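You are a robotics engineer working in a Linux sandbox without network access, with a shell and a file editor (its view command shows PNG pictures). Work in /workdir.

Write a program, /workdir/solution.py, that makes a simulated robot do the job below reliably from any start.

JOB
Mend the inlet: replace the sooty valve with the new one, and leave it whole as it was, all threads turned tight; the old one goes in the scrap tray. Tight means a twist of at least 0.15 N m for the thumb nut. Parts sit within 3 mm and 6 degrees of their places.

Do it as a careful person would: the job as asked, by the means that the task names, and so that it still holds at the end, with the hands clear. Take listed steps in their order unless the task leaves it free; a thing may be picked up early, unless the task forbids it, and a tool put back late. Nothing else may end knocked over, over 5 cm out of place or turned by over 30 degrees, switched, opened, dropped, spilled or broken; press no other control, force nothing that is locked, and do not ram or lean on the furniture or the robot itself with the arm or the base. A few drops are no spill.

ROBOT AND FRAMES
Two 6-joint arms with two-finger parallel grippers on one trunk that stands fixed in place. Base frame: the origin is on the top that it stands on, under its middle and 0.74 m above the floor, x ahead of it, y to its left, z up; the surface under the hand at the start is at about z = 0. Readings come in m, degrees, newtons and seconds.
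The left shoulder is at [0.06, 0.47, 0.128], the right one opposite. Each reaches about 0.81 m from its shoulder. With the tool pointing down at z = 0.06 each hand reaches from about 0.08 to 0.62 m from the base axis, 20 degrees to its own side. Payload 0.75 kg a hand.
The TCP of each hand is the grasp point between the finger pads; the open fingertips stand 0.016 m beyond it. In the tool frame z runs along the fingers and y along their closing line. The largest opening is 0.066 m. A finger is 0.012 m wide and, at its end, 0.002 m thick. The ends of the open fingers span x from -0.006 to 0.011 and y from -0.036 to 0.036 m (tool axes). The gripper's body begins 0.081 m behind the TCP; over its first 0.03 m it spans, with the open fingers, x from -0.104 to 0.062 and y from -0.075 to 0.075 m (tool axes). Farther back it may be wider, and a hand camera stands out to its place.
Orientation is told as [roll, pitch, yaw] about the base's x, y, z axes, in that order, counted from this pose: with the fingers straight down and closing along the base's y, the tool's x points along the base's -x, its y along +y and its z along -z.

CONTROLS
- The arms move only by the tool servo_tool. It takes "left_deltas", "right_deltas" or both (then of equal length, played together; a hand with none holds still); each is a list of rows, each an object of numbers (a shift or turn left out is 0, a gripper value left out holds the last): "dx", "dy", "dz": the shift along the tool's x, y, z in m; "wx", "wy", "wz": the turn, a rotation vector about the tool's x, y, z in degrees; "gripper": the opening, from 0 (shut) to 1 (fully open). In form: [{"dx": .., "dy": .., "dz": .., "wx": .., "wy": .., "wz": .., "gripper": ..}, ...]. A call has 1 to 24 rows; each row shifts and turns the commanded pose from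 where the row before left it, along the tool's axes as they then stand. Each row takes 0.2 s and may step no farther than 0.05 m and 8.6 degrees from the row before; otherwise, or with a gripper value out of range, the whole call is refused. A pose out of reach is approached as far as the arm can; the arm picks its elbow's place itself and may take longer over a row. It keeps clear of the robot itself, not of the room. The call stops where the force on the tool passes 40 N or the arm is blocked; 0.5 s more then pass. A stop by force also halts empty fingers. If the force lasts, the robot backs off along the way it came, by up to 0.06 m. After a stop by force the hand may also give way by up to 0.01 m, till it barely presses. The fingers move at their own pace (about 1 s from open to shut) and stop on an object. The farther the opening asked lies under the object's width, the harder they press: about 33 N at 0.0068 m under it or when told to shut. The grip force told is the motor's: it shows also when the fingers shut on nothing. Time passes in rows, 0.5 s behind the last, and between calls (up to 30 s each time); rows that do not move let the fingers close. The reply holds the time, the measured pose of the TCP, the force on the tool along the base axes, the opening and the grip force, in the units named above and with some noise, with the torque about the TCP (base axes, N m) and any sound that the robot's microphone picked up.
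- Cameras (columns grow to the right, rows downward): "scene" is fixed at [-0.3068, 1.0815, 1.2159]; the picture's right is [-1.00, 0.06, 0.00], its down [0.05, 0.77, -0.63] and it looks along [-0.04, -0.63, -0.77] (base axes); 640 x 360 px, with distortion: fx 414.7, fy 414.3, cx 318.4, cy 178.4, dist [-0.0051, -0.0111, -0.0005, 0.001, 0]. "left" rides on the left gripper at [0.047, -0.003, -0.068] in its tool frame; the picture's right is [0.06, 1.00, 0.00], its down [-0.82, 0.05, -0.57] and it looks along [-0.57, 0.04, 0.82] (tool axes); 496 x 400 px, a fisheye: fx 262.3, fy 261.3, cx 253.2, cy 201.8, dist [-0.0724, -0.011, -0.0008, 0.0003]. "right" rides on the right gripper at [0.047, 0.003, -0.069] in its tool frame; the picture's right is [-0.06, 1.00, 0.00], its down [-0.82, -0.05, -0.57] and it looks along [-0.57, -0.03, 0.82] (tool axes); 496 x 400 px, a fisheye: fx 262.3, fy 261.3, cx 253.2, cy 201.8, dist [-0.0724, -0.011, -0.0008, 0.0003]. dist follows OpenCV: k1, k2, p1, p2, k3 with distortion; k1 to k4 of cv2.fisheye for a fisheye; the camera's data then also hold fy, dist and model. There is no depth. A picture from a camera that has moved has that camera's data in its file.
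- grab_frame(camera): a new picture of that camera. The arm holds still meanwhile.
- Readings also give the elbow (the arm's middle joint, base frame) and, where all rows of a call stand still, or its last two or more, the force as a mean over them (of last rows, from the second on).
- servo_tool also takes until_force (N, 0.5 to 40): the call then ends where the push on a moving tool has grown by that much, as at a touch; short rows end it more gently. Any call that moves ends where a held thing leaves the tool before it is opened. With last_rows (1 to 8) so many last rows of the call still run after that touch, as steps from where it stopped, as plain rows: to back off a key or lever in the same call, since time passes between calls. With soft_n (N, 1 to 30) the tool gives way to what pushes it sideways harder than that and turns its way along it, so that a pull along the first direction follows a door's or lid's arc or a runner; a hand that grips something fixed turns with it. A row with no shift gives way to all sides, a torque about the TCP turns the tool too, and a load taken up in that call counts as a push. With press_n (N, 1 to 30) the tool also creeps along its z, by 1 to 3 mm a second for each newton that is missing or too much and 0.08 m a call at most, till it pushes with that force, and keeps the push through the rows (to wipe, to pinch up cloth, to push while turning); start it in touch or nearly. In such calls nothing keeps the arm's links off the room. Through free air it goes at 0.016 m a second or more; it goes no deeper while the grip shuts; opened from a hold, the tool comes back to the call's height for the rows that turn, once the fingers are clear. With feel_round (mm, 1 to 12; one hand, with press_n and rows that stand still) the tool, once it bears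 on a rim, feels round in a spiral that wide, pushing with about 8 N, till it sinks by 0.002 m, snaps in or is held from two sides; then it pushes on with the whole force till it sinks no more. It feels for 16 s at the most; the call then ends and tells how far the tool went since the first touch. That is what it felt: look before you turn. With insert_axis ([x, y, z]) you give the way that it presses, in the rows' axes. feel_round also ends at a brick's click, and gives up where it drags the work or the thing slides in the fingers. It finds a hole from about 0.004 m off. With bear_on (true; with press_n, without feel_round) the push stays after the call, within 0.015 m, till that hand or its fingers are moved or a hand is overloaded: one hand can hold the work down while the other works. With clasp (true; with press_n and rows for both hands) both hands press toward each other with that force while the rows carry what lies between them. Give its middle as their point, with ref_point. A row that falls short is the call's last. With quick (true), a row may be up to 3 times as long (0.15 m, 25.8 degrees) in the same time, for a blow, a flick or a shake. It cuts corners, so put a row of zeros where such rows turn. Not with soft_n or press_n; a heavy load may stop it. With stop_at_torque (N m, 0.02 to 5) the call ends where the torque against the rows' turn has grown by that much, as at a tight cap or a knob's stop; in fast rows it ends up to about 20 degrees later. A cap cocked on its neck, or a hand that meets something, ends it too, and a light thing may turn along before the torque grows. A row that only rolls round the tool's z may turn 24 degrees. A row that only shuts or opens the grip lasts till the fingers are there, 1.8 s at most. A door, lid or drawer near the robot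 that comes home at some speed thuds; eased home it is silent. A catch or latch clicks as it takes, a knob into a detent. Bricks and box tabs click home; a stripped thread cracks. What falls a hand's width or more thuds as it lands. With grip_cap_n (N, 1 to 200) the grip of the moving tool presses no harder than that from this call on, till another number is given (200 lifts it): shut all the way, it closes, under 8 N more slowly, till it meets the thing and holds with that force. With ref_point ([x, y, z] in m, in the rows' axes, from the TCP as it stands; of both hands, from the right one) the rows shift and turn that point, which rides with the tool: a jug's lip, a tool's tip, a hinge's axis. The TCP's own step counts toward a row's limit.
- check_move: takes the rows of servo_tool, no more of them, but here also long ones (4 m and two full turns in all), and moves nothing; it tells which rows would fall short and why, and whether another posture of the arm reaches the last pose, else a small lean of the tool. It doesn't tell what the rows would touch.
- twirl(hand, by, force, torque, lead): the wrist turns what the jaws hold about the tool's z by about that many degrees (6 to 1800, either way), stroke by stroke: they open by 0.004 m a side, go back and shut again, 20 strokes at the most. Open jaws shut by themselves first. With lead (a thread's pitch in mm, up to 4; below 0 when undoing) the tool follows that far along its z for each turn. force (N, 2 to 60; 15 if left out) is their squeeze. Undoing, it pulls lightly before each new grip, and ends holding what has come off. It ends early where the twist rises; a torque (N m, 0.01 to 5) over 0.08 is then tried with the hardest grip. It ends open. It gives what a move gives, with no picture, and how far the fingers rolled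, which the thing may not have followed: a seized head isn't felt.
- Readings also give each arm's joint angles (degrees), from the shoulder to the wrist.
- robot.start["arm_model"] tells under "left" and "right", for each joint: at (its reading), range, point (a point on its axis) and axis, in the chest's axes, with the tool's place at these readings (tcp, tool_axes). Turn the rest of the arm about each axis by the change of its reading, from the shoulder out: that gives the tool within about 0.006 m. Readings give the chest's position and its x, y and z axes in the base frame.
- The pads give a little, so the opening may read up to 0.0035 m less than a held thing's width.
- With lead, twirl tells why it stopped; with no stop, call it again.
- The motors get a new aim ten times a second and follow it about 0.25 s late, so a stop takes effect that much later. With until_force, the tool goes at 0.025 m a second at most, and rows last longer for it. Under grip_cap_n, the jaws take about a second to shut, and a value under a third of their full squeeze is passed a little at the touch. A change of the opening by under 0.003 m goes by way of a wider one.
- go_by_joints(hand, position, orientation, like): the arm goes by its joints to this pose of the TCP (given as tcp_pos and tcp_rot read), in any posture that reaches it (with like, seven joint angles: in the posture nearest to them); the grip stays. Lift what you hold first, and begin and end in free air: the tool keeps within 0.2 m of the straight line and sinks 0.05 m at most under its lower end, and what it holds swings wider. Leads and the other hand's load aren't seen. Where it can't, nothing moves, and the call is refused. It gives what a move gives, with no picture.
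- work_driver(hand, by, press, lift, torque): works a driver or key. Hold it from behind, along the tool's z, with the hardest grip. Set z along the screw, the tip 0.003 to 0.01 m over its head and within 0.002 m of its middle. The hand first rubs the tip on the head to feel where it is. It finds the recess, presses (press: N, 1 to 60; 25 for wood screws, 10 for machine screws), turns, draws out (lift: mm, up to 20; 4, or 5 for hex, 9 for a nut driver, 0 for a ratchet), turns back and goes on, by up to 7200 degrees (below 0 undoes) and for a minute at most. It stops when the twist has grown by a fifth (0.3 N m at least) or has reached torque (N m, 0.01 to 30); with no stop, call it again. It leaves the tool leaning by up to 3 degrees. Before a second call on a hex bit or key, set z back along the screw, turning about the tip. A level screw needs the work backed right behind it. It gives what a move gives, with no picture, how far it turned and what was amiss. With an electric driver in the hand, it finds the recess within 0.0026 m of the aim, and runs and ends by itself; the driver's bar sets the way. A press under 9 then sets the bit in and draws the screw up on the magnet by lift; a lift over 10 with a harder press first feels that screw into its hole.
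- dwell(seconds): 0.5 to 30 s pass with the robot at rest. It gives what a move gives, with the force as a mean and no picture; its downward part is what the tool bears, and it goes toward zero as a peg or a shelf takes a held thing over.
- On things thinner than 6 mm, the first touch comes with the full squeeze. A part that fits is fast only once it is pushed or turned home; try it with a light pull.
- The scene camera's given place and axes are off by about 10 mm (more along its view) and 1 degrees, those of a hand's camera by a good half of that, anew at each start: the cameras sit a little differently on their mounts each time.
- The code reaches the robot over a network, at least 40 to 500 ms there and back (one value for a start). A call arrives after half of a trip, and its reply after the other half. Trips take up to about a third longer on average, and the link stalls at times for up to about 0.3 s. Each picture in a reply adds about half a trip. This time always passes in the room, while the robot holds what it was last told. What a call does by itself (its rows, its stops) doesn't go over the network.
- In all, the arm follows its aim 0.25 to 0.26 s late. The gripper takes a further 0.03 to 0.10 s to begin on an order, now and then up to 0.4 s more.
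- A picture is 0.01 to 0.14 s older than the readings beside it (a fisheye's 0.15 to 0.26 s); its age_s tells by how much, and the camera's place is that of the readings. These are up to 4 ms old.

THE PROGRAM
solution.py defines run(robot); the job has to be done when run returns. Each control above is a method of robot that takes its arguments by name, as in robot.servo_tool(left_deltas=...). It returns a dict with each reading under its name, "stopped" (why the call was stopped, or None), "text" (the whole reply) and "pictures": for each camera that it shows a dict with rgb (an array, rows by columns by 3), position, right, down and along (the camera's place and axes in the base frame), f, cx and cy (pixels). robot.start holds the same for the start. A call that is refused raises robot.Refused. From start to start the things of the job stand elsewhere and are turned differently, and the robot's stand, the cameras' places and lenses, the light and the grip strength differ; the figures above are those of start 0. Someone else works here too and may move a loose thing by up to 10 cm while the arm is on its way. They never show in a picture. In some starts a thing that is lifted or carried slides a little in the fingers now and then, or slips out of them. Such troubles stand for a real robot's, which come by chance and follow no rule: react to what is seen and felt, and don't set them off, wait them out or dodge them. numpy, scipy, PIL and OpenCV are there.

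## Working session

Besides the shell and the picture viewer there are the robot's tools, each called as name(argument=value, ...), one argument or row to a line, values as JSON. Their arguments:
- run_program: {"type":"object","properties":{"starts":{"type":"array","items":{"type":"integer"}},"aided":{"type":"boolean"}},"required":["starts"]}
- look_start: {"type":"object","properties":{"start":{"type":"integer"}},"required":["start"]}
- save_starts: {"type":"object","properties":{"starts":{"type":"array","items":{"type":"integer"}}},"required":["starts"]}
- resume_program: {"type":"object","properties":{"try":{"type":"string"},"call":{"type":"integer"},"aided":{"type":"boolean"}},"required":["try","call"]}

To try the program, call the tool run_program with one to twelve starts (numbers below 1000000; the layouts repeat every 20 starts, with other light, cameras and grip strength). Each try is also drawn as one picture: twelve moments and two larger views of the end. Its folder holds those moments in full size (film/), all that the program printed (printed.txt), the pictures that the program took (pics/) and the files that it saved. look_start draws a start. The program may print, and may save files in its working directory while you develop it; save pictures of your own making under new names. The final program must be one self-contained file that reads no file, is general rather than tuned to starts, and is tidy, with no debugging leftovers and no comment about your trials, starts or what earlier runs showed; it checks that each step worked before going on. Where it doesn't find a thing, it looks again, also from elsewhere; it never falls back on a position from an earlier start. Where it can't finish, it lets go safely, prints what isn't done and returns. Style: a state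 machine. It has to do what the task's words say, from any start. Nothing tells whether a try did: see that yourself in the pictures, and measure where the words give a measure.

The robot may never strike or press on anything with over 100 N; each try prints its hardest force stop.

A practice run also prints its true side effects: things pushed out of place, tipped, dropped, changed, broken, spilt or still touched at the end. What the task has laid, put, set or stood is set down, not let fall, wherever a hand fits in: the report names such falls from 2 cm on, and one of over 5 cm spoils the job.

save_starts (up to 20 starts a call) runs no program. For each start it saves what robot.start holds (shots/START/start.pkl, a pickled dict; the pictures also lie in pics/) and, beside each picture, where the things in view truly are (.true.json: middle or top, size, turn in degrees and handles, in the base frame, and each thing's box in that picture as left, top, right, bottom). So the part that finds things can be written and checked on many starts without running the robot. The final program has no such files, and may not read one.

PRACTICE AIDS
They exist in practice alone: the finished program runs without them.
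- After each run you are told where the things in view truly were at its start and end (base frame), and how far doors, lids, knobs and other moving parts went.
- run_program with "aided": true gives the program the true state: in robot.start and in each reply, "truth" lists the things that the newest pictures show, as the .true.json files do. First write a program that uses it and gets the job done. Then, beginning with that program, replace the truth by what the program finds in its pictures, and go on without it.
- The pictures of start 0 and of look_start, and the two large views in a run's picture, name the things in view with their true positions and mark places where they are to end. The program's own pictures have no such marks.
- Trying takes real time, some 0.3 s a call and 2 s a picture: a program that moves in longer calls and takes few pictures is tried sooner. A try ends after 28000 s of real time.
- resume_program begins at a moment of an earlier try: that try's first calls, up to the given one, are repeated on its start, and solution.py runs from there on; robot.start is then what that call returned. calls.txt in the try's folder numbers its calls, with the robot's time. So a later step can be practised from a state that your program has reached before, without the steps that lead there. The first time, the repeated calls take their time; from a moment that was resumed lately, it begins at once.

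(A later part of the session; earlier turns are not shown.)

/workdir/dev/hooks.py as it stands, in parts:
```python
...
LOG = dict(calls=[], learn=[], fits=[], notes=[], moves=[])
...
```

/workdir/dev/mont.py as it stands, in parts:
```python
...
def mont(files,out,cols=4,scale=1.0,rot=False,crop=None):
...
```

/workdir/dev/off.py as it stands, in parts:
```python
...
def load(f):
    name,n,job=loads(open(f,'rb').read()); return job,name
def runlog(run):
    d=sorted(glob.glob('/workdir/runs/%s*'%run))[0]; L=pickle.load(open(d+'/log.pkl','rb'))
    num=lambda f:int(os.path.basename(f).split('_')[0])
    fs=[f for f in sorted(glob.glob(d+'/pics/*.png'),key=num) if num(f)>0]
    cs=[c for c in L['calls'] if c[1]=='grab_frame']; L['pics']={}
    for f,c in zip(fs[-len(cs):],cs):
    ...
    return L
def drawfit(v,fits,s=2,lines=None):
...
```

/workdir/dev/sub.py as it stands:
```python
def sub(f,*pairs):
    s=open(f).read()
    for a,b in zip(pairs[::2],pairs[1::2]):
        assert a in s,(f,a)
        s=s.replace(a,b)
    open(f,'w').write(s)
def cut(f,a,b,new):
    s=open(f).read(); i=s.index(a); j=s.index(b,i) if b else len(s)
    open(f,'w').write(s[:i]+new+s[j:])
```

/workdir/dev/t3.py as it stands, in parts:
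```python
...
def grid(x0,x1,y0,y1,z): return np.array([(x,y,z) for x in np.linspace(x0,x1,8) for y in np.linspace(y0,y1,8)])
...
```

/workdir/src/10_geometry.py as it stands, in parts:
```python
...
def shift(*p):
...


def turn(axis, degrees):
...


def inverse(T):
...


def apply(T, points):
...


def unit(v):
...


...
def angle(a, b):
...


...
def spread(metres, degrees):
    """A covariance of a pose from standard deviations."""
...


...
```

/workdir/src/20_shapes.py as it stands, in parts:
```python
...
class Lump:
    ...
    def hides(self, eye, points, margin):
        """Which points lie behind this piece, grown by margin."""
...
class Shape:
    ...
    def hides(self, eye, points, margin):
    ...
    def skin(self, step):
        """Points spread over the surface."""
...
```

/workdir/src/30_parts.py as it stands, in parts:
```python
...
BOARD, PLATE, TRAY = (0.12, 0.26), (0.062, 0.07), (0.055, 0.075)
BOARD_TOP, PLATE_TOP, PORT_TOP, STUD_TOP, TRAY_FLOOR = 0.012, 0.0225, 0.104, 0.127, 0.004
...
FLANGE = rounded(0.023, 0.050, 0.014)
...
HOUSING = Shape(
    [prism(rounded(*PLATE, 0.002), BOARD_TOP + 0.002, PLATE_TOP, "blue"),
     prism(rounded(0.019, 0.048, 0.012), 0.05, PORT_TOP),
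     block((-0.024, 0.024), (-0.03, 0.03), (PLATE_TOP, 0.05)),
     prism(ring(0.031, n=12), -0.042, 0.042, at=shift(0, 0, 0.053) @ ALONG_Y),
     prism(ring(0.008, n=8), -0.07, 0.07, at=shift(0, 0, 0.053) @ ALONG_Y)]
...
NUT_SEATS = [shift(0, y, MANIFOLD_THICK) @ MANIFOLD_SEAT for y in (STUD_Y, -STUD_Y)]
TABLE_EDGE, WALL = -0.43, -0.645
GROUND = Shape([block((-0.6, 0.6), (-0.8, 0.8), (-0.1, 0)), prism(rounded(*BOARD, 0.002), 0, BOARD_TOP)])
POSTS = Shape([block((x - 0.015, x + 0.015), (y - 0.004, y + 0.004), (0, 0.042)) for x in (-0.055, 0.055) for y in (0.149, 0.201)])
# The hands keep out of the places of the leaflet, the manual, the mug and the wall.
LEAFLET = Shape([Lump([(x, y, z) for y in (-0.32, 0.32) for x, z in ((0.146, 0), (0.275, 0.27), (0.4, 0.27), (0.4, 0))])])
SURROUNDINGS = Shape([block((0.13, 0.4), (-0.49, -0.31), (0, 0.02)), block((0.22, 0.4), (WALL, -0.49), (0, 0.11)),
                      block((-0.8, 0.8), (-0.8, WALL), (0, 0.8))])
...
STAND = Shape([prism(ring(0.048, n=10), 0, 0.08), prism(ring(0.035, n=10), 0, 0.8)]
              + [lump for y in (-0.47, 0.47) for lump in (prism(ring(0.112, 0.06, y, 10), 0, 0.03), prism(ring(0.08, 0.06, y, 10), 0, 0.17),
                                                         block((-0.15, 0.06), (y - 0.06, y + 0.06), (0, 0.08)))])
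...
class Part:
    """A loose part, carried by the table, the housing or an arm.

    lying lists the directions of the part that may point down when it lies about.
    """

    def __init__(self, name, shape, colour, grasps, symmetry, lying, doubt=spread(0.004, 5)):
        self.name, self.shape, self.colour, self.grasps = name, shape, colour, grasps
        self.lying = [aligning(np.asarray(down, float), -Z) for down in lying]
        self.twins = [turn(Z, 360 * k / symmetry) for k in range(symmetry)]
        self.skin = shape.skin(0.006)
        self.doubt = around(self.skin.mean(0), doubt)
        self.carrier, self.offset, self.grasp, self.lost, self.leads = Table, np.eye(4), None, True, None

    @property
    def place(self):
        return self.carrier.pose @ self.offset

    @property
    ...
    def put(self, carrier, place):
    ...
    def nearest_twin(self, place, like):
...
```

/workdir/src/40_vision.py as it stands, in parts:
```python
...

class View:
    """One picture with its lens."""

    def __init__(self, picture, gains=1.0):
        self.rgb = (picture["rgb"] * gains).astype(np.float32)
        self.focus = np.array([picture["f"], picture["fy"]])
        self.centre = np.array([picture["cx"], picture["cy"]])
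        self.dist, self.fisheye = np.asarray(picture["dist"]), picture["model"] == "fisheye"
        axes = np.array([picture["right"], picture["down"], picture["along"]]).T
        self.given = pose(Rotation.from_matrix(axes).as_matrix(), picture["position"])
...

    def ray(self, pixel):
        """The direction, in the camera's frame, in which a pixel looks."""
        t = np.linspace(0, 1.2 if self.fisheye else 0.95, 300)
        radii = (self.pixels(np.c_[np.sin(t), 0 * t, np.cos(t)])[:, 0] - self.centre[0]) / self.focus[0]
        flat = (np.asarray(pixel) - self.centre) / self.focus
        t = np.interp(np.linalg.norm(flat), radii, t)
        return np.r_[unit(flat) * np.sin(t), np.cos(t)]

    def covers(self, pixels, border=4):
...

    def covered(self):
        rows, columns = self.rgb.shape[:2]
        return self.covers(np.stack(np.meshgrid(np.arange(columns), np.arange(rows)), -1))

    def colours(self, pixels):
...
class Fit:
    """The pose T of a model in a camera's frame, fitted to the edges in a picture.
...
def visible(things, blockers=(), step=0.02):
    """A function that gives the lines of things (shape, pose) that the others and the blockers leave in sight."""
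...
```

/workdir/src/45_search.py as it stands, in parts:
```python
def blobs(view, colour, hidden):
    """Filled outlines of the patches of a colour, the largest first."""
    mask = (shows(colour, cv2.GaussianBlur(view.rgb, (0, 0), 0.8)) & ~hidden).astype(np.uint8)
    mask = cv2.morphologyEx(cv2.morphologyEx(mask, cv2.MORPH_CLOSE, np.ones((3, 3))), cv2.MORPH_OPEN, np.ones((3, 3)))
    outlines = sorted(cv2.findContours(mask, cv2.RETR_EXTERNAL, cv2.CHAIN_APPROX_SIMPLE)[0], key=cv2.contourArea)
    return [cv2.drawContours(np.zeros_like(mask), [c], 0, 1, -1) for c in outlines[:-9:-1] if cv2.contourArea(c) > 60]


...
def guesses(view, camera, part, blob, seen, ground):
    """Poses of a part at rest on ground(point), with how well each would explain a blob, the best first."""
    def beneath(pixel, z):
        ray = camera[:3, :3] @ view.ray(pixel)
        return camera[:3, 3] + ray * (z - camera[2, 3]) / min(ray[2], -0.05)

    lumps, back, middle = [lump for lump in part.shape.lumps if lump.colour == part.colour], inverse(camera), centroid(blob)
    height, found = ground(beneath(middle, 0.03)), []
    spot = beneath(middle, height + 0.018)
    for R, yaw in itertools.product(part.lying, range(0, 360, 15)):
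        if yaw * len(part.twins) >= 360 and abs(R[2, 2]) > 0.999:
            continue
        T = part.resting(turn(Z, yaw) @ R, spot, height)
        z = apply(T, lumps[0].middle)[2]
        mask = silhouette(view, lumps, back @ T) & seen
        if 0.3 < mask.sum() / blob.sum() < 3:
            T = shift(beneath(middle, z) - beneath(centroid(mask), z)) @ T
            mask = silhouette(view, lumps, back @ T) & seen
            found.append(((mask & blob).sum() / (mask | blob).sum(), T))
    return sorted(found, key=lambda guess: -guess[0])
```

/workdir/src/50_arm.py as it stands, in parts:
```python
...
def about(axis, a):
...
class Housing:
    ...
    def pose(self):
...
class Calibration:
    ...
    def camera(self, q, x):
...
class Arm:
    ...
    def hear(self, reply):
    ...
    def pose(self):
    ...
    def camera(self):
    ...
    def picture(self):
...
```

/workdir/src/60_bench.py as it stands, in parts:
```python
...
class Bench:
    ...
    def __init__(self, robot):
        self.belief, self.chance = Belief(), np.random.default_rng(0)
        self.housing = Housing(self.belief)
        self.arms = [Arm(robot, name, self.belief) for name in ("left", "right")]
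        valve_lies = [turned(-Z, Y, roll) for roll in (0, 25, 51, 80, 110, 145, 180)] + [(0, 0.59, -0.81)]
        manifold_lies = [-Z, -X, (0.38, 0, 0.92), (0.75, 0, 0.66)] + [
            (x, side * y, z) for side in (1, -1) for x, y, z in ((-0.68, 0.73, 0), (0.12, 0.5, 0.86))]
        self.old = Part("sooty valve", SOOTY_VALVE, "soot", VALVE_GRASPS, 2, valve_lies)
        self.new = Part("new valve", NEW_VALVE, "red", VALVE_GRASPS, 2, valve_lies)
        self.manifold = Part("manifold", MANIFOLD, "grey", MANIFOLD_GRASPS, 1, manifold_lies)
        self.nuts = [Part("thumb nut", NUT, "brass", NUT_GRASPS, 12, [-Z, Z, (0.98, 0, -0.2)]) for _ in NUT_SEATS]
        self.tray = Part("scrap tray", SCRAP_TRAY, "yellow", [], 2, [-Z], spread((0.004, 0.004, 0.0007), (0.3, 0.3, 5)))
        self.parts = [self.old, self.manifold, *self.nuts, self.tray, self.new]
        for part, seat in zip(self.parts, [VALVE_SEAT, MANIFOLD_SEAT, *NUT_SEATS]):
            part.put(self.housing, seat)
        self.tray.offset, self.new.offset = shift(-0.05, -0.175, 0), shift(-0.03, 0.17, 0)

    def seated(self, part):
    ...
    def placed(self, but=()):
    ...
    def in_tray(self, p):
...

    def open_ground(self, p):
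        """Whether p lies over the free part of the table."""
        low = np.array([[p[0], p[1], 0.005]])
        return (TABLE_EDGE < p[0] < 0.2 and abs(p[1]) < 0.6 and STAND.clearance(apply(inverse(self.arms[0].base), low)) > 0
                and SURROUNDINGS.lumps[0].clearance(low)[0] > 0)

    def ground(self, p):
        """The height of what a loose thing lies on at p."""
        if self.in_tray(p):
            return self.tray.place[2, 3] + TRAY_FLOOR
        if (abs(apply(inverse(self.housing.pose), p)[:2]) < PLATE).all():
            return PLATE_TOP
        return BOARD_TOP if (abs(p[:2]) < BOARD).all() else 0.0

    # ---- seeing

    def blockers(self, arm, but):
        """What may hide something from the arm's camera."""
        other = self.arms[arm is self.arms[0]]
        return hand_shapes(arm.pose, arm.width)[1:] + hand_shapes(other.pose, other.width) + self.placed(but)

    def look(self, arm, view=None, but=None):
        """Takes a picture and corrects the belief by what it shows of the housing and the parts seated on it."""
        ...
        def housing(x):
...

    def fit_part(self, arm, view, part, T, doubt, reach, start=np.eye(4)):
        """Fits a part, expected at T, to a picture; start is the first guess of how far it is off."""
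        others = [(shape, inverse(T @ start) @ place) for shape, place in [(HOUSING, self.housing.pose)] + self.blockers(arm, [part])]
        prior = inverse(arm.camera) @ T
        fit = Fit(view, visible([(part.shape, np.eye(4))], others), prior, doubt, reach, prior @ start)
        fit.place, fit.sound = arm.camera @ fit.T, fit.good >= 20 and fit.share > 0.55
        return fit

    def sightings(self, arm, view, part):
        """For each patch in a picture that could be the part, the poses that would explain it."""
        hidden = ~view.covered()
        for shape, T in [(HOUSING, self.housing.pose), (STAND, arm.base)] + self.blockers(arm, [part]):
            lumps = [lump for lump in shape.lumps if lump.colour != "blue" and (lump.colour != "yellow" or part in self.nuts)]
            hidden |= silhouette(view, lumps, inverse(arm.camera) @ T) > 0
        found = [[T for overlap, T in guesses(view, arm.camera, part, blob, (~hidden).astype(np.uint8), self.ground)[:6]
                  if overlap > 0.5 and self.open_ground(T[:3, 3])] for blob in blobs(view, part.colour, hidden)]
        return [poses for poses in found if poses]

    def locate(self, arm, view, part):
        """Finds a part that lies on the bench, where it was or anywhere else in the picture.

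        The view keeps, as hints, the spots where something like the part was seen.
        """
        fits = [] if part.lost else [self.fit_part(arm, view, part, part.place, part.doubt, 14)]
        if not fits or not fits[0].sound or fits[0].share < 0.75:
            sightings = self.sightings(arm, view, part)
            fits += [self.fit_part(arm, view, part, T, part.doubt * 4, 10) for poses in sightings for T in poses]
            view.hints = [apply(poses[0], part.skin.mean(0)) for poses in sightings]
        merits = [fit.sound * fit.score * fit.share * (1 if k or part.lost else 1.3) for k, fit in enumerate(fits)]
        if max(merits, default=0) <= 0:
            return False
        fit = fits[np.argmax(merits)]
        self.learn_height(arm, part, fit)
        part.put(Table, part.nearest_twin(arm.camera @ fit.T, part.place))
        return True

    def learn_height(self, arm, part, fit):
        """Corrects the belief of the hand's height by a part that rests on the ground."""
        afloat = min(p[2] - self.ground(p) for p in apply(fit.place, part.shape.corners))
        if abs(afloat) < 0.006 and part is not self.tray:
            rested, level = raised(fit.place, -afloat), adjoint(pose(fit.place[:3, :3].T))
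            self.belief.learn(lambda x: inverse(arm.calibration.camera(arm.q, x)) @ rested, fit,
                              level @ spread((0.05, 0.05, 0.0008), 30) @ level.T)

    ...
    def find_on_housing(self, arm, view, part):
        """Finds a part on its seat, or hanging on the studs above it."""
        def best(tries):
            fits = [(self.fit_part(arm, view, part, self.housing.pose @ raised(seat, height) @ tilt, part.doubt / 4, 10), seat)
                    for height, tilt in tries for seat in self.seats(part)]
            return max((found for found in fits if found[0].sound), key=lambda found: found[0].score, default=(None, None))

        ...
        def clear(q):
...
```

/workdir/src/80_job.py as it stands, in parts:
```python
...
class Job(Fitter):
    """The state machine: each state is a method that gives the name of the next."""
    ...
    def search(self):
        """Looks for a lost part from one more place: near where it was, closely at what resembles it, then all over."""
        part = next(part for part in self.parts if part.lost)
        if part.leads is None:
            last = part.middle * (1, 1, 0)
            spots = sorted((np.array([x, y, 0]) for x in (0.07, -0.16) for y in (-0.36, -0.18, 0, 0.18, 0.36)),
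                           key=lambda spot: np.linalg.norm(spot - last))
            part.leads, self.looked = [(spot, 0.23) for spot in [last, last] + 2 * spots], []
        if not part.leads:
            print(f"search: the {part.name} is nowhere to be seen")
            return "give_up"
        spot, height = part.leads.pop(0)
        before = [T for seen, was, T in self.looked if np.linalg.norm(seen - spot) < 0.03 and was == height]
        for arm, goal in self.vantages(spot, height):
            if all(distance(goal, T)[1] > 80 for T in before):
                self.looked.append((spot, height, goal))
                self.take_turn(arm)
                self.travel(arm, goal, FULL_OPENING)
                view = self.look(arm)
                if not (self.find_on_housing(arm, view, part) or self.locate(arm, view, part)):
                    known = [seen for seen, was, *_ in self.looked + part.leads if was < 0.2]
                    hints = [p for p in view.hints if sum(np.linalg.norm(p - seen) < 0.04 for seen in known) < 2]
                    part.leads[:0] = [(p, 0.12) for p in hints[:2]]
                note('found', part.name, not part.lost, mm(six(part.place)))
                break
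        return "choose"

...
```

View /workdir/tmp/m.png

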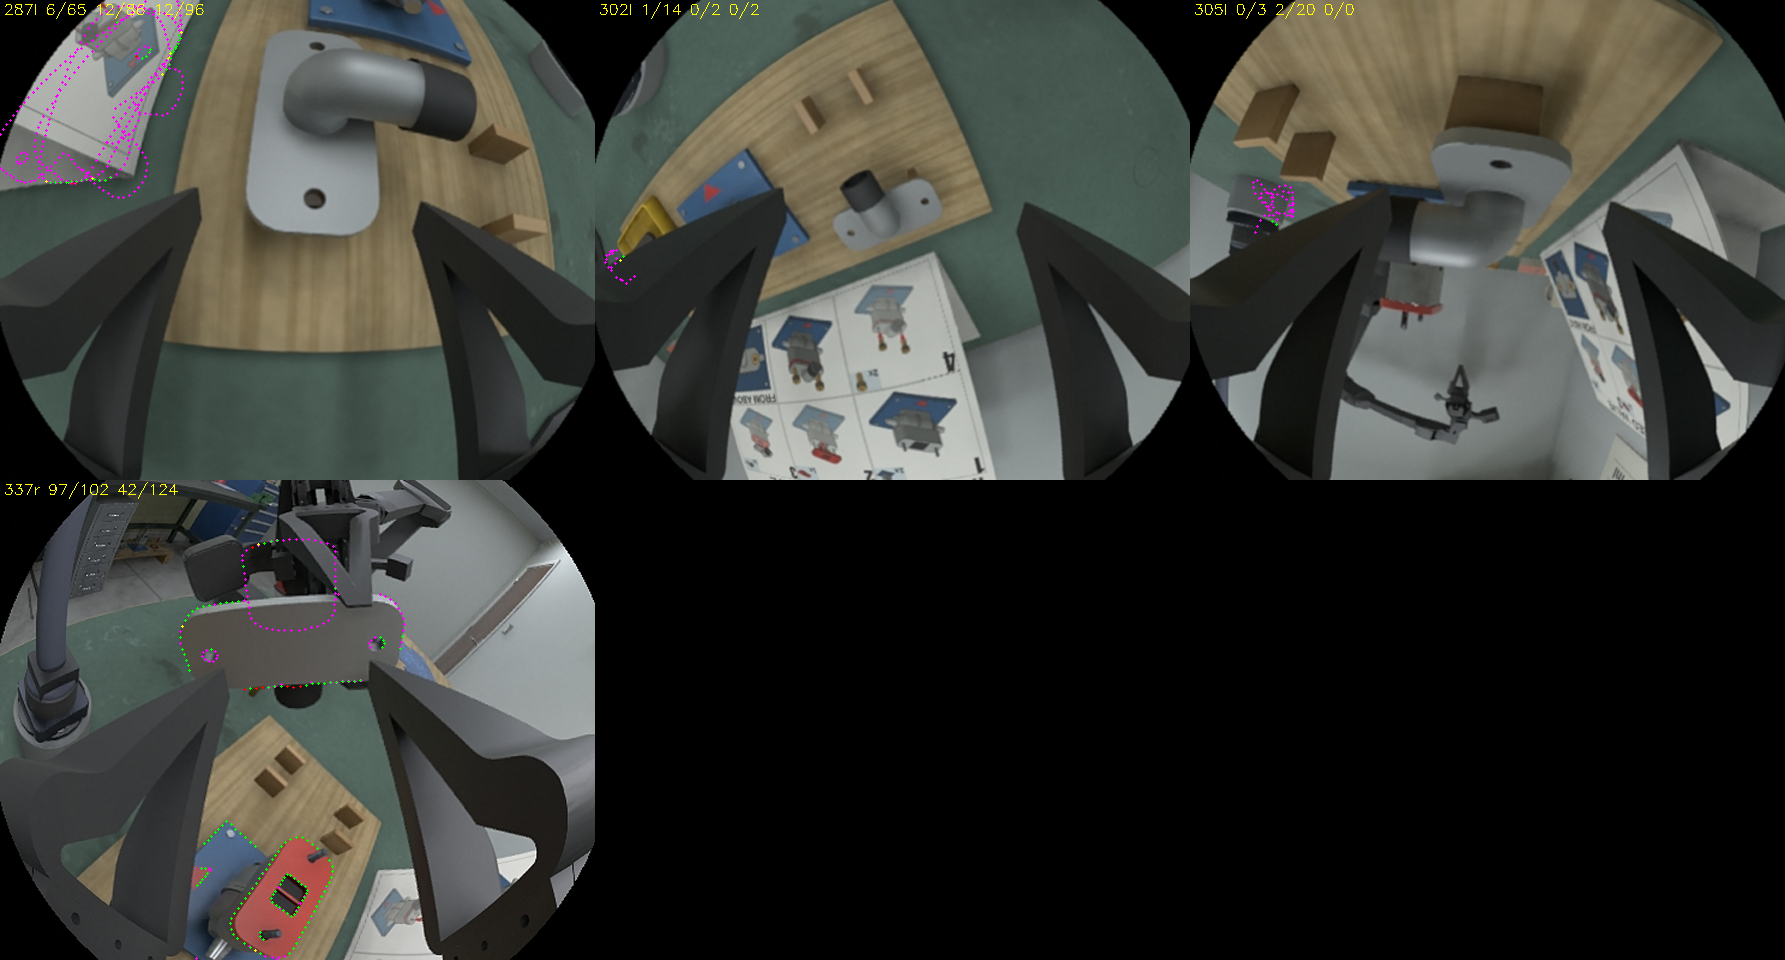

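```bash
cd /workdir; python3 - <<'E'
import pickle
L=pickle.load(open('runs/021_start26/log.pkl','rb'))
for n,name,k,c in L['calls']:
    if name=='grab_frame' and n>100:
        for t in c['truth']: print({a:b for a,b in t.items() if a not in('box',)})
        break
E
for s in 19 20 26 16; do echo "=== $s"; grep -E "TROUBLE|DROP|found" runs/021_start$s/notes.txt | cut -c1-75 | awk '{printf "%s | ", $0} END {print ""}' | sed 's/ \[[^]]*\]//3g' | cut -c1-1300; done
```

```text
{'name': 'new valve', 'centre': [0.246, 0.077, 0.029], 'size': [0.1, 0.046, 0.033], 'yaw': 74.0, 'tilt': 0, 'foot_top_z': [0.012, 0.045]}
{'name': 'inlet manifold', 'centre': [0.346, 0.02, 0.13], 'size': [0.1, 0.075, 0.039], 'yaw': -90.0, 'tilt': 0, 'foot_top_z': [0.111, 0.15]}
{'name': 'thumb nut', 'centre': [0.149, 0.259, 0.018], 'size': [0.022, 0.022, 0.036], 'yaw': -75.0, 'tilt': 0, 'foot_top_z': [0.0, 0.036]}
{'name': 'thumb nut', 'centre': [0.36, -0.018, 0.14], 'size': [0.022, 0.022, 0.036], 'yaw': -94.0, 'tilt': 0, 'foot_top_z': [0.122, 0.158]}
{'name': 'sooty valve', 'centre': [0.36, 0.02, 0.095], 'size': [0.1, 0.046, 0.033], 'yaw': -90.0, 'tilt': 0, 'foot_top_z': [0.078, 0.111]}
{'name': 'scrap tray', 'top': [0.31, -0.155, 0.016], 'size': [0.144, 0.104], 'yaw': -90.0}
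{'name': 'inlet housing', 'centre': [0.36, 0.02, 0.07], 'size': [0.14, 0.124, 0.115], 'yaw': -90.0, 'tilt': 0, 'foot_top_z': [0.012, 0.127]}
{'name': 'reed valve board', 'centre': [0.36, 0.02, 0.021], 'size': [0.52, 0.24, 0.042], 'yaw': -90.0, 'tilt': 0, 'foot_top_z': [0.0, 0.042]}
{'name': 'scrap tray', 'centre': [0.31, -0.155, 0.027], 'size': [0.15, 0.11, 0.03], 'yaw': -90.0, 'tilt': 0, 'foot_top_z': [0.012, 0.042]}
{'name': 'reed valve leaflet', 'centre': [0.608, -0.001, 0.133], 'size': [0.42, 0.193, 0.265], 'yaw': -94.0, 'tilt': 0, 'foot_top_z': [0.0, 0.265]}
=== 19
13 found scrap tray True [-48.1 -173.1 9.4 -0.3 -0.1 -0.3] | 16 found new valve True [-136. 195.5 22.1 -3.2 -79.8 -6.7] | 145 DROP manifold | 147 TROUBLE dropped the manifold | 164 found manifold True | 175 TROUBLE the fingers did not close on the manifold as they should | 199 TROUBLE the fingers did not close on the manifold as they should | 221 TROUBLE the fingers did not close on the manifold as they should | 236 TROUBLE the manifold is not where it was | 257 TROUBLE the fingers did not close on the manifold as they should | 
=== 20
12 found scrap tray True [-48.1 -172.7 9.1 -0.6 0. -0.1] | 15 found new valve True [-10.9 158.5 37.7 -4.5 2.2 -81.7] | 61 DROP thumb nut | 63 TROUBLE dropped the thumb nut | 81 found thumb nut False | 83 found thumb nut True | 247 DROP manifold | 249 TROUBLE dropped the manifold | 266 found manifold False | 268 found manifold False | 271 found manifold False | 276 found manifold False | 278 found manifold False | 283 found manifold False | 286 found manifold False | 291 found manifold False | 295 found manifold False | 297 found manifold False | 299 found manifold False | 302 found manifold False | 304 found manifold True | 307 TROUBLE the manifold is not where it was | 322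 found manifold False | 326 found manifold False | 328 found manifold False | 333 found manifold False | 335 found manifold False | 337 found manifold False | 341 found manifold False | 345 found manifold False | 348 found manifold False | 351 found manifold False | 354 found manifold False | 356 found manifold False | 358 found manifold False | 360 found manifold False | 362 found manifold False | 366 found manifold False | 370 found manifold False | 373 found manifold False | 376 found manifold False | 380 found manifold False | 382 found manifold False | 386 found manifold False | 389 found manifold False | 
=== 26
13 found scrap tray True [-47.3 -173. 10.1 -0.5 0. -2.1] | 16 found new valve False [-30. 170. 0. 0. 0. 0.] | 18 found new valve True | 191 TROUBLE the left arm was stopped: stopped in row 9 (left hand): the hel | 208 found new valve True | 247 DROP manifold | 249 TROUBLE dropped the manifold | 265 found manifold True | 301 DROP thumb nut | 303 TROUBLE dropped the thumb nut | 319 found thumb nut False | 322 found thumb nut False | 325 found thumb nut False | 327 found thumb nut False | 330 found thumb nut False | 332 found thumb nut False | 334 found thumb nut False | 336 found thumb nut False | 338 found thumb nut False | 340 found thumb nut False | 343 found thumb nut False | 346 found thumb nut False | 348 found thumb nut False | 350 found thumb nut False | 353 found thumb nut False | 355 found thumb nut False | 357 found thumb nut False | 359 found thumb nut False | 361 found thumb nut False | 363 found thumb nut False | 365 found thumb nut False | 367 found thumb nut False | 371 found thumb nut False | 375 found thumb nut False | 379 found thumb nut False | 381 found thumb nut False | 385 found thumb nut False | 388 found thumb nut False | 390 found thumb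 nut False | 394 found thumb nut False | 396 found thumb nut False | 399 found thumb nut False | 401 found thumb nut False
=== 16
13 found scrap tray True [-46.5 -172.6 9.9 -0.6 0.2 0.3] | 16 found new valve False [-30. 170. 0. 0. 0. 0.] | 19 found new valve True | 65 DROP thumb nut | 67 TROUBLE dropped the thumb nut | 83 found thumb nut False | 85 found thumb nut True | 301 DROP thumb nut | 303 TROUBLE dropped the thumb nut | 320 found thumb nut False | 323 found thumb nut False | 325 found thumb nut False | 327 found thumb nut False | 329 found thumb nut False | 331 found thumb nut False | 333 found thumb nut False | 336 found thumb nut False | 339 found thumb nut False | 341 found thumb nut False | 344 found thumb nut False | 346 found thumb nut False | 348 found thumb nut False | 350 found thumb nut False | 354 found thumb nut False | 356 found thumb nut False | 358 found thumb nut False | 363 found thumb nut False | 367 found thumb nut False | 369 found thumb nut False | 372 found thumb nut False | 374 found thumb nut False | 377 found thumb nut False | 379 found thumb nut False | 381 found thumb nut False | 385 found thumb nut False | 388 found thumb nut False | 390 found thumb nut False | 392 found thumb nut False | 394 found thumb nut False | 396 found thumb nut False | 398 found thumb nut False | 401 found thumb nut False | 
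```

```bash
cd /workdir; python3 dev/show.py 021_start20 266 268 271 304 307 322 -c 3 -s 1.2 -n
```

```text
(no output)
```

View /workdir/tmp/m.png

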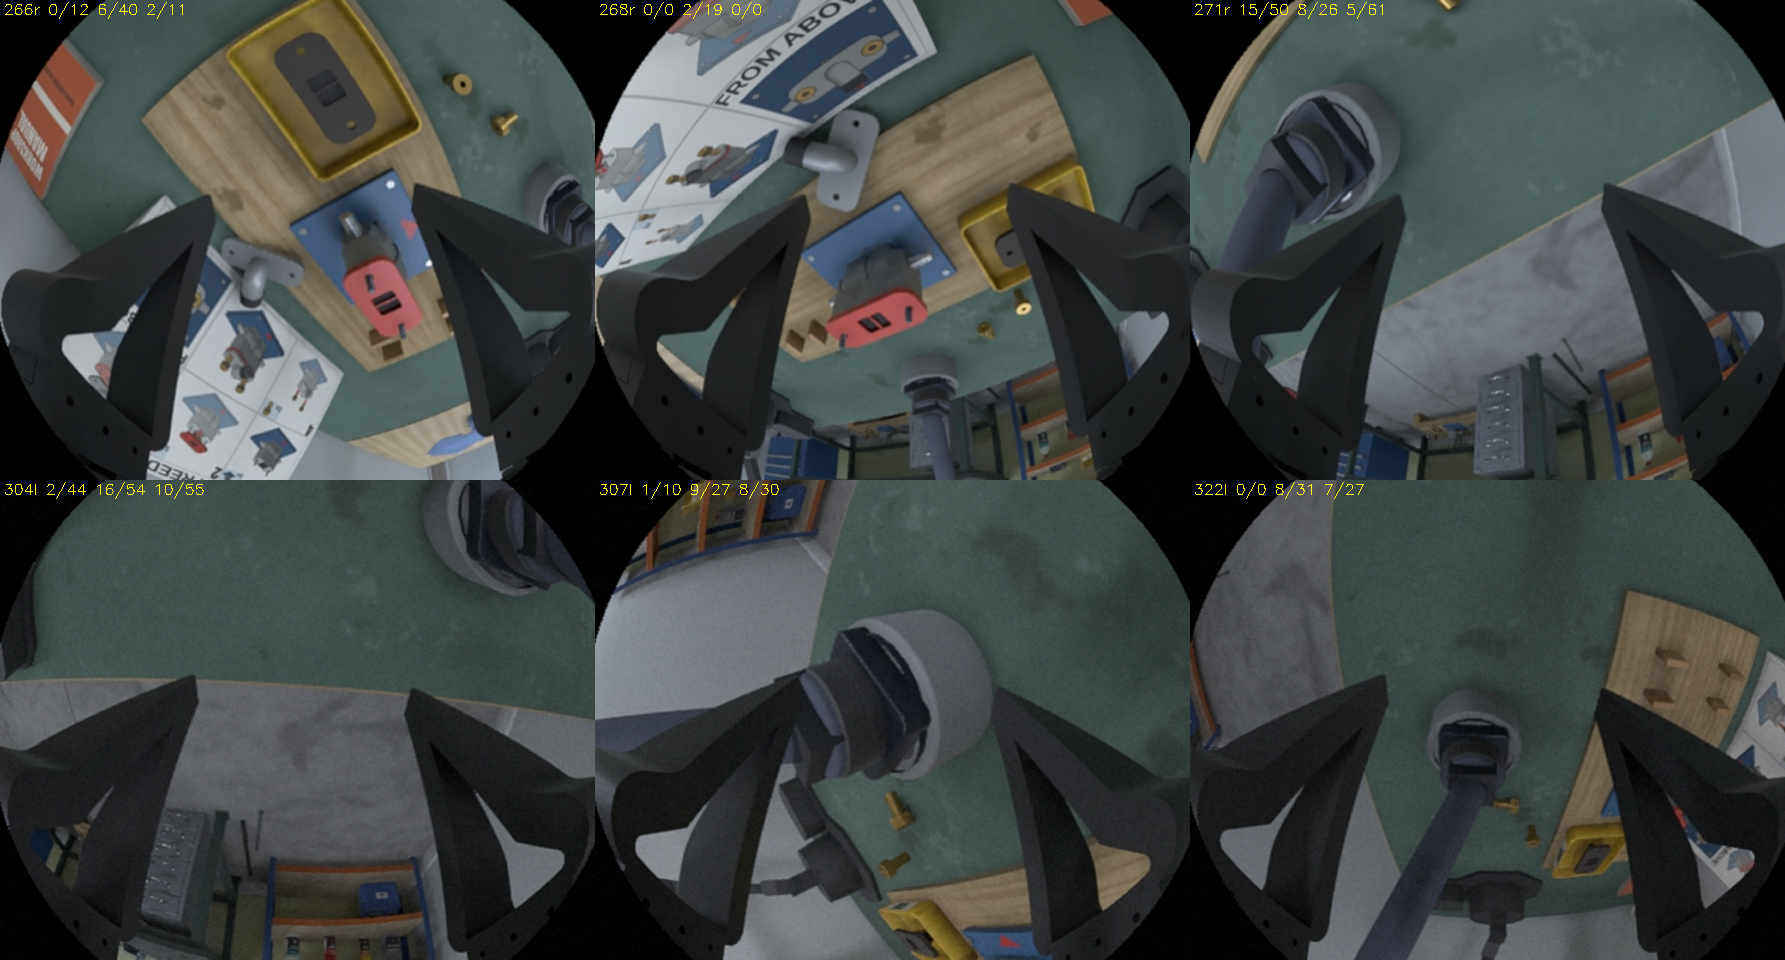

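```bash
cd /workdir; cp -r src tmp/src_021; python3 - <<'E'
import sys; sys.path.insert(0,'dev')
from sub import *
sub('src/40_vision.py',
'''    def ray(self, pixel):
        """The direction, in the camera's frame, in which a pixel looks."""''','''    def rays(self, pixels):
        """The directions, in the camera's frame, in which pixels look."""''',
'''        flat = (np.asarray(pixel) - self.centre) / self.focus
        t = np.interp(np.linalg.norm(flat), radii, t)
        return np.r_[unit(flat) * np.sin(t), np.cos(t)]
''','''        flat = (np.asarray(pixels) - self.centre) / self.focus
        t = np.interp(np.linalg.norm(flat, axis=-1, keepdims=True), radii, t)
        return np.concatenate([unit(flat) * np.sin(t), np.cos(t)], -1)
''',
'''    def covered(self):
        rows, columns = self.rgb.shape[:2]
        return self.covers(np.stack(np.meshgrid(np.arange(columns), np.arange(rows)), -1))
''','''    def grid(self, step=1):
        rows, columns = self.rgb.shape[:2]
        return np.stack(np.meshgrid(np.arange(0, columns, step), np.arange(0, rows, step)), -1) + (step - 1) / 2
''')
sub('src/50_arm.py','view.covered()','view.covers(view.grid())')
sub('src/45_search.py','''def blobs(view, colour, hidden):''','''def blobs(view, colour, seen):''',
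'''0.8)) & ~hidden).astype(np.uint8)''','''0.8)) & seen).astype(np.uint8)''',
'view.ray(pixel)','view.rays(pixel)',
'''    height, found = ground(beneath(middle, 0.03)), []
    spot = beneath(middle, height + 0.018)
''','''    height = ground(beneath(middle, STUD_TOP))
    height = height if height > PORT_TOP else ground(beneath(middle, 0.03))
    spot, found = beneath(middle, height + 0.018), []
''')
sub('src/30_parts.py',
'(0, 0.042)) for x in (-0.055, 0.055) for y in (0.149, 0.201)])','(0, 0.042), "wood")\n               for x in (-0.055, 0.055) for y in (0.149, 0.201)])')
sub('src/40_vision.py','''class View:
''','''# For each colour that is sought, the colours of the things that may be taken for it.
ALIKE = {"brass": ("brass", "yellow", "wood"), "red": (), "yellow": (),
         "grey": (None, "soot"), "soot": (None, "grey", "dark")}


class View:
''')
f='src/60_bench.py'
cut(f,'    def open_ground(self, p):','    # ---- seeing','''    def ground(self, p):
        """The height of what a loose thing at p lies on."""
        off_housing = abs(apply(inverse(self.housing.pose), p)[:2])
        if p[2] > PORT_TOP and self.seated(self.manifold) and (off_housing < FLANGE.max(0) + 0.005).all():
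            return NUT_SEATS[0][2, 3]
        if self.in_tray(p):
            return self.tray.place[2, 3] + TRAY_FLOOR
        return PLATE_TOP if (off_housing < PLATE).all() else BOARD_TOP if (abs(p[:2]) < BOARD).all() else 0.0

''')
cut(f,'    def fit_part(self','    def learn_height','''    def fit_part(self, arm, view, part, T, doubt, reach, start=np.eye(4)):
        """Fits a part, expected at T, to a picture; start is the first guess of how far it is off.

        A sound fit bears out what was expected; only a plain one is trusted without that.
        """
        others = [(shape, inverse(T @ start) @ place) for shape, place in [(HOUSING, self.housing.pose)] + self.blockers(arm, [part])]
        prior = inverse(arm.camera) @ T
        lines = visible([(part.shape, np.eye(4))], others, 0.013 if part in self.nuts else 0.02)
        fit = Fit(view, lines, prior, doubt, reach, prior @ start)
        fit.place, fit.sound = arm.camera @ fit.T, fit.good >= 20 and fit.share > 0.55
        fit.plain, fit.merit = fit.sound and fit.good >= 40, fit.sound * fit.score * fit.share
        return fit

    def open_table(self, arm, view, part):
        """The pixels that show the table, without the hands and whatever may be taken for the part."""
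        eye, pixels = arm.camera[:3, 3], view.grid(2)
        rays = view.rays(pixels) @ arm.camera[:3, :3].T
        spots = eye + rays * (eye[2] - BOARD_TOP) / np.maximum(-rays[..., 2:], 0.01)
        free = view.covers(pixels) & (spots[..., 0] > TABLE_EDGE) & (spots[..., 0] < 0.2) & (abs(spots[..., 1]) < 0.6)
        screens = [(STAND, arm.base), (SURROUNDINGS, np.eye(4)), (LEAFLET, shift(-0.015 * (part.colour == "grey"), 0, 0))]
        screens = [(shape.lumps, T) for shape, T in screens + self.blockers(arm, self.parts)]
        screens += [([lump for lump in shape.lumps if lump.colour in ALIKE[part.colour]], T)
                    for shape, T in [(POSTS, np.eye(4)), (HOUSING, self.housing.pose)] + self.placed([part])]
        for lumps, T in screens:
            for lump in lumps:
                free[free] = ~lump.hides(apply(inverse(T), eye), apply(inverse(T), spots[free]), 0.002)
        return free.repeat(2, 0).repeat(2, 1).astype(np.uint8)

    def sightings(self, arm, view, part):
        """For each patch in a picture that could be the part, the fits that would explain it."""
        seen = self.open_table(arm, view, part)
        found = [[self.fit_part(arm, view, part, T, part.doubt * 4, 10)
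                  for overlap, T in guesses(view, arm.camera, part, blob, seen, self.ground)[:6] if overlap > 0.5]
                 for blob in blobs(view, part.colour, seen)]
        found = [max(fits, key=lambda fit: (fit.merit, fit.score)) for fits in found if fits]
        return sorted(found, key=lambda fit: -fit.score * fit.share)

    def locate(self, arm, view, part, plainly=False):
        """Finds a part that lies on the bench, where it was or anywhere else in the picture.

        The view keeps, as hints, the spots where something like the part was seen.
        """
        fit = None if part.lost else self.fit_part(arm, view, part, part.place, part.doubt, 14)
        if not fit or not fit.sound or fit.share < 0.75:
            fits = self.sightings(arm, view, part)
            view.hints = [apply(found.place, part.skin.mean(0)) for found in fits if found.share > 0.25]
            for found in [found for found in fits if found.good >= 20][:1]:
                fits += [self.fit_part(arm, view, part, found.place @ flip, part.doubt, 6) for flip in part.flips]
            fit = max([fit] * bool(fit) + fits, key=lambda found: found.merit * (1.3 if found is fit else 1), default=None)
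        if not fit or fit.merit <= 0 or plainly and not fit.plain:
            return False
        self.learn_height(arm, part, fit)
        part.put(Table, part.nearest_twin(arm.camera @ fit.T, part.place))
        return True

''')
sub(f,'(found for found in fits if found[0].sound)','(found for found in fits if found[0].plain)')
sub('src/30_parts.py','''    lying lists the directions of the part that may point down when it lies about.
    """

    def __init__(self, name, shape, colour, grasps, symmetry, lying, doubt=spread(0.004, 5)):
        self.name, self.shape, self.colour, self.grasps = name, shape, colour, grasps
''','''    lying lists the directions of the part that may point down when it lies about.
    Its twins are the poses that are just as good; its flips are those that look much the same.
    """

    def __init__(self, name, shape, colour, grasps, symmetry, lying, doubt=spread(0.004, 5), flips=()):
        self.name, self.shape, self.colour, self.grasps = name, shape, colour, grasps
        self.flips = [shift(shape.lumps[0].middle) @ turn(axis, 180) @ shift(-shape.lumps[0].middle) for axis in flips]
''')
sub(f,'MANIFOLD_GRASPS, 1, manifold_lies)','MANIFOLD_GRASPS, 1, manifold_lies, flips=(X, Y, Z))',
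'''VALVE_GRASPS, 2, valve_lies)
        self.manifold''','''VALVE_GRASPS, 2, valve_lies, flips=(X,))
        self.manifold''')
sub('src/80_job.py','self.locate(arm, view, part)):\n                    known','self.locate(arm, view, part, plainly=height > 0.2)):\n                    known')
E
cat > dev/t21.py <<'E'
"""replay the search pictures: python3 dev/t21.py RUN.. """
from off import *
import copy,re
def upgrade(job):
    fresh=Job.__new__(Job)
    class R: start=pickle.load(open('/workdir/shots/0/start.pkl','rb'))
    Job.__init__(fresh,R)
    for p,q in zip(job.parts,fresh.parts):
        for k,v in vars(q).items():
            if not hasattr(p,k): setattr(p,k,v)
    for k,v in vars(fresh).items():
        if not hasattr(job,k): setattr(job,k,v)
    return job
TN={'thumb nut':'thumb nut','manifold':'inlet manifold','new valve':'new valve','sooty valve':'sooty valve','scrap tray':'scrap tray'}
def cases(run,state='search'):
    d='/workdir/runs/'+run; L=runlog(run); C={c[0]:c for c in L['calls']}
    h=next(np.array(t['centre'])*(1,1,0) for c in L['calls'] for t in c[3].get('truth',[]) if t['name']=='inlet housing')
    for f in sorted(glob.glob(d+'/state_*.pkl')):
        n=int(f[-7:-4])
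        if '%d == %s'%(n,state) not in L['notes']: continue
        job,name=load(f)
        if name!=state: continue
        k=min((k for k in L['pics'] if k>n),default=None)
        if k is None: continue
        yield n,k,upgrade(job),L,C,h
def at(job,L,C,k):
    for a in job.arms: a.hear(C[k][3] if 'left_tcp_pos' in C[k][3] else C[k-1][3])
    arm=job.arms[C[k][2]['camera']=='right']; v=View(L['pics'][k],arm.gains); v.id=(k,arm.name); v.q=arm.q
    return arm,v
def centre(p): c=p.shape.corners; return apply(p.place,(c.min(0)+c.max(0))/2)
if __name__=='__main__':
  for run in sys.argv[1:]:
    out=[]
    for n,k,job,L,C,h in cases(run):
        part=next(p for p in job.parts if p.lost); arm,v=at(job,L,C,k); job.look(arm,v)
        tr=[(np.array(t['centre'])-h,t['tilt']) for t in C[k][3]['truth'] if t['name']==TN[part.name] and 'centre' in t]
        if part in job.nuts: tr=[t for t in tr if all(np.linalg.norm(t[0]-centre(o))>.02 for o in job.nuts if o is not part)]
        t0=time.process_time(); v.hints=[]
        ok=job.find_on_housing(arm,v,part) or job.locate(arm,v,part,plainly=arm.pose[2,3]>.2)
        hs=''.join('+' if tr and np.linalg.norm(p-tr[0][0])<.03 else '-' for p in v.hints)
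        if ok: e=np.linalg.norm(centre(part)-tr[0][0])*1000 if tr else 999; r='%s%.0f/%.0f'%('' if e<12 else 'WRONG',e,angle(part.place[:3,2],Z)-(tr[0][1] if tr else 0))
        else: r=('miss' if tr else '.')+hs
        out.append('%d%s%s:%s'%(k,part.name[:2],'c' if arm.pose[2,3]<.2 else '',r))
        for x in LOG.values(): x.clear()
    print(run,' '.join(out),flush=True)
E
(python3 dev/t21.py 021_start13 021_start14 021_start17 021_start18 021_start19 021_start20 021_start22 > tmp/a.txt 2>&1 &  python3 dev/t21.py 021_start23 021_start26 021_start30 021_start16 021_start15 > tmp/b.txt 2>&1; wait); cat tmp/a.txt tmp/b.txt
```

```text
Still running in the background as job /tmp/bash_jobs.1000/d5b88fec61b9 (pid 7169).
```

```bash
cd /workdir; cat tmp/a.txt tmp/b.txt; top -bn1 | head -12
```

```text
021_start13 13sc:miss 15sc:3/0 18ne:miss+ 420th:miss+ 422thc:4/-1
021_start14 13sc:5/1 16ne:2/6 155th:miss+ 157thc:1/1 187ma:2/-2 216so:2/-1 266ne:3/-1
021_start17 13sc:4/1 16ne:miss 18nec:3/1 210ne:3/1
021_start18 13sc:5/0 16ne:1/1 166ma:2/0 236ne:2/-0 302ma:3/0 321ma:3/0
021_start19 13sc:4/0 16ne:miss+ 164ma:miss+
021_start20 12sc:4/1 15ne:2/-0 81th:miss+ 83thc:3/2 266ma:miss-- 268ma:2/1 271mac:miss-- 276mac:miss-- 278mac:miss 283mac:miss- 286mac:miss 291mac:miss-- 295ma:miss- 297ma:miss- 299mac:miss- 302mac:miss- 304mac:miss---- 322ma:miss-- 326mac:miss- 328mac:miss 333ma:miss- 335ma:miss+-- 337ma:miss-+- 341ma:miss+- 345ma:miss-- 348ma:miss-- 351ma:miss 354ma:miss+ 356mac:miss- 358ma:miss- 360ma:miss 362mac:miss- 366ma:miss 370ma:miss-+ 373ma:miss- 376ma:miss-- 380mac:miss- 382mac:miss 386ma:miss+ 389ma:miss+ 391mac:miss 395ma:miss+- 399mac:2/5 401ma:miss+ 404mac:1/0 407mac:1/1 411ma:miss 413ma:miss+
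021_start22 13sc:5/0 16ne:miss 19ne:miss+ 163th:miss+ 165thc:4/-1 213so:2/2 284ne:2/-3
021_start23 13sc:miss 16sc:miss+ 19scc:miss 22ne:2/1 195so:2/2 246ne:1/-0
021_start26 13sc:4/1 16ne:miss+ 18nec:1/0 208ne:2/1 265ma:miss+ 319th:miss+ 322thc:3/-7 325thc:2/-1 327th:miss+ 330th:miss+ 332th:miss 334th:miss+ 336thc:miss 338thc:miss 340thc:miss 343thc:4/-1 346th:miss 348th:miss 350th:miss 353th:miss 355th:miss 357thc:miss 359thc:miss 361thc:miss 363thc:miss 365th:miss 367th:miss 371th:miss+ 375th:miss 379th:miss+ 381th:miss+ 385th:miss 388th:miss+ 390thc:miss 394th:miss 396th:miss 399th:miss 401th:miss
021_start30 13sc:miss 16sc:7/0 19ne:2/-2 190so:WRONG28/-158 241sc:miss 244sc:6/0 331ne:2/1
021_start16 13sc:5/1 16ne:miss 19ne:2/0 83th:miss+ 85thc:3/0 320th:miss 323th:miss 325th:miss 327th:miss 329thc:miss 331th:miss 333th:miss- 336th:miss 339thc:miss 341th:miss 344th:miss 346th:miss- 348th:miss 350th:miss- 354th:miss 356th:miss 358th:miss 363th:miss 367thc:miss 369th:miss 372thc:miss 374thc:miss 377th:miss 379th:miss 381th:miss 385th:miss- 388thc:miss 390thc:miss 392thc:miss 394thc:miss 396thc:miss 398th:miss 401thc:miss
top - 15:21:17 up 10:44,  0 users,  load average: 2.26, 1.96, 1.34
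Tasks: 83 total, 2 running, 81 sleep, 0 d-sleep, 0 stopped, 0 zombie
%Cpu(s): 50.0 us,  0.0 sy,  0.0 ni, 50.0 id,  0.0 wa,  0.0 hi,  0.0 si,  0.0 st 
MiB Mem :   3984.8 total,   3204.0 free,    571.1 used,    439.5 buff/cache     
MiB Swap:      0.0 total,      0.0 free,      0.0 used.   3413.7 avail Mem 

  PID USER      PR  NI    VIRT    RES    SHR S  %CPU  %MEM     TIME+ COMMAND
 7176 agent     20   0  708176 280724  51080 R  98.0   6.9   9:21.11 python3.13
 7200 agent     20   0    8484   5548   3288 R   4.9   0.1   0:00.01 top
    1 root      10 -10   63720  12456   9288 S   0.0   0.3   0:54.75 process_a+
    2 root      20   0       0      0      0 S   0.0   0.0   0:00.01 kthreadd
    3 root      20   0       0      0      0 S   0.0   0.0   0:00.00 pool_work+
```

```bash
cd /workdir; kill -- -$(cat /tmp/bash_jobs.1000/d5b88fec61b9/pid) 2>/dev/null; cat > dev/t22.py <<'E'
"""draw search: python3 dev/t22.py RUN:call ..."""
from t21 import *
ims=[]
for a in sys.argv[1:]:
    run,call=a.split(':')
    for n,k,job,L,C,h in cases(run):
        if k not in map(int,call.split(',')): continue
        part=next(p for p in job.parts if p.lost); arm,v=at(job,L,C,k); job.look(arm,v)
        seen=job.open_table(arm,v,part); fits=job.sightings(arm,v,part)
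        im=drawfit(v,fits,1); im[seen==0]//=2
        for b in blobs(v,part.colour,seen): cv2.drawContours(im,cv2.findContours(b,0,2)[0],-1,(255,255,0),1)
        im=cv2.resize(im,None,fx=1.2,fy=1.2)
        cv2.putText(im,'%s %d '%(run[-2:],k)+' '.join('%d/%d'%(f.good,f.sought) for f in fits),(3,14),0,.5,(0,255,255),1); ims.append(im)
mont(ims,'/workdir/tmp/m.png',3)
E
python3 dev/t22.py 021_start23:13,16,19 021_start30:13,190 021_start20:266,271,304 021_start22:19
```

```text
(no output)
```

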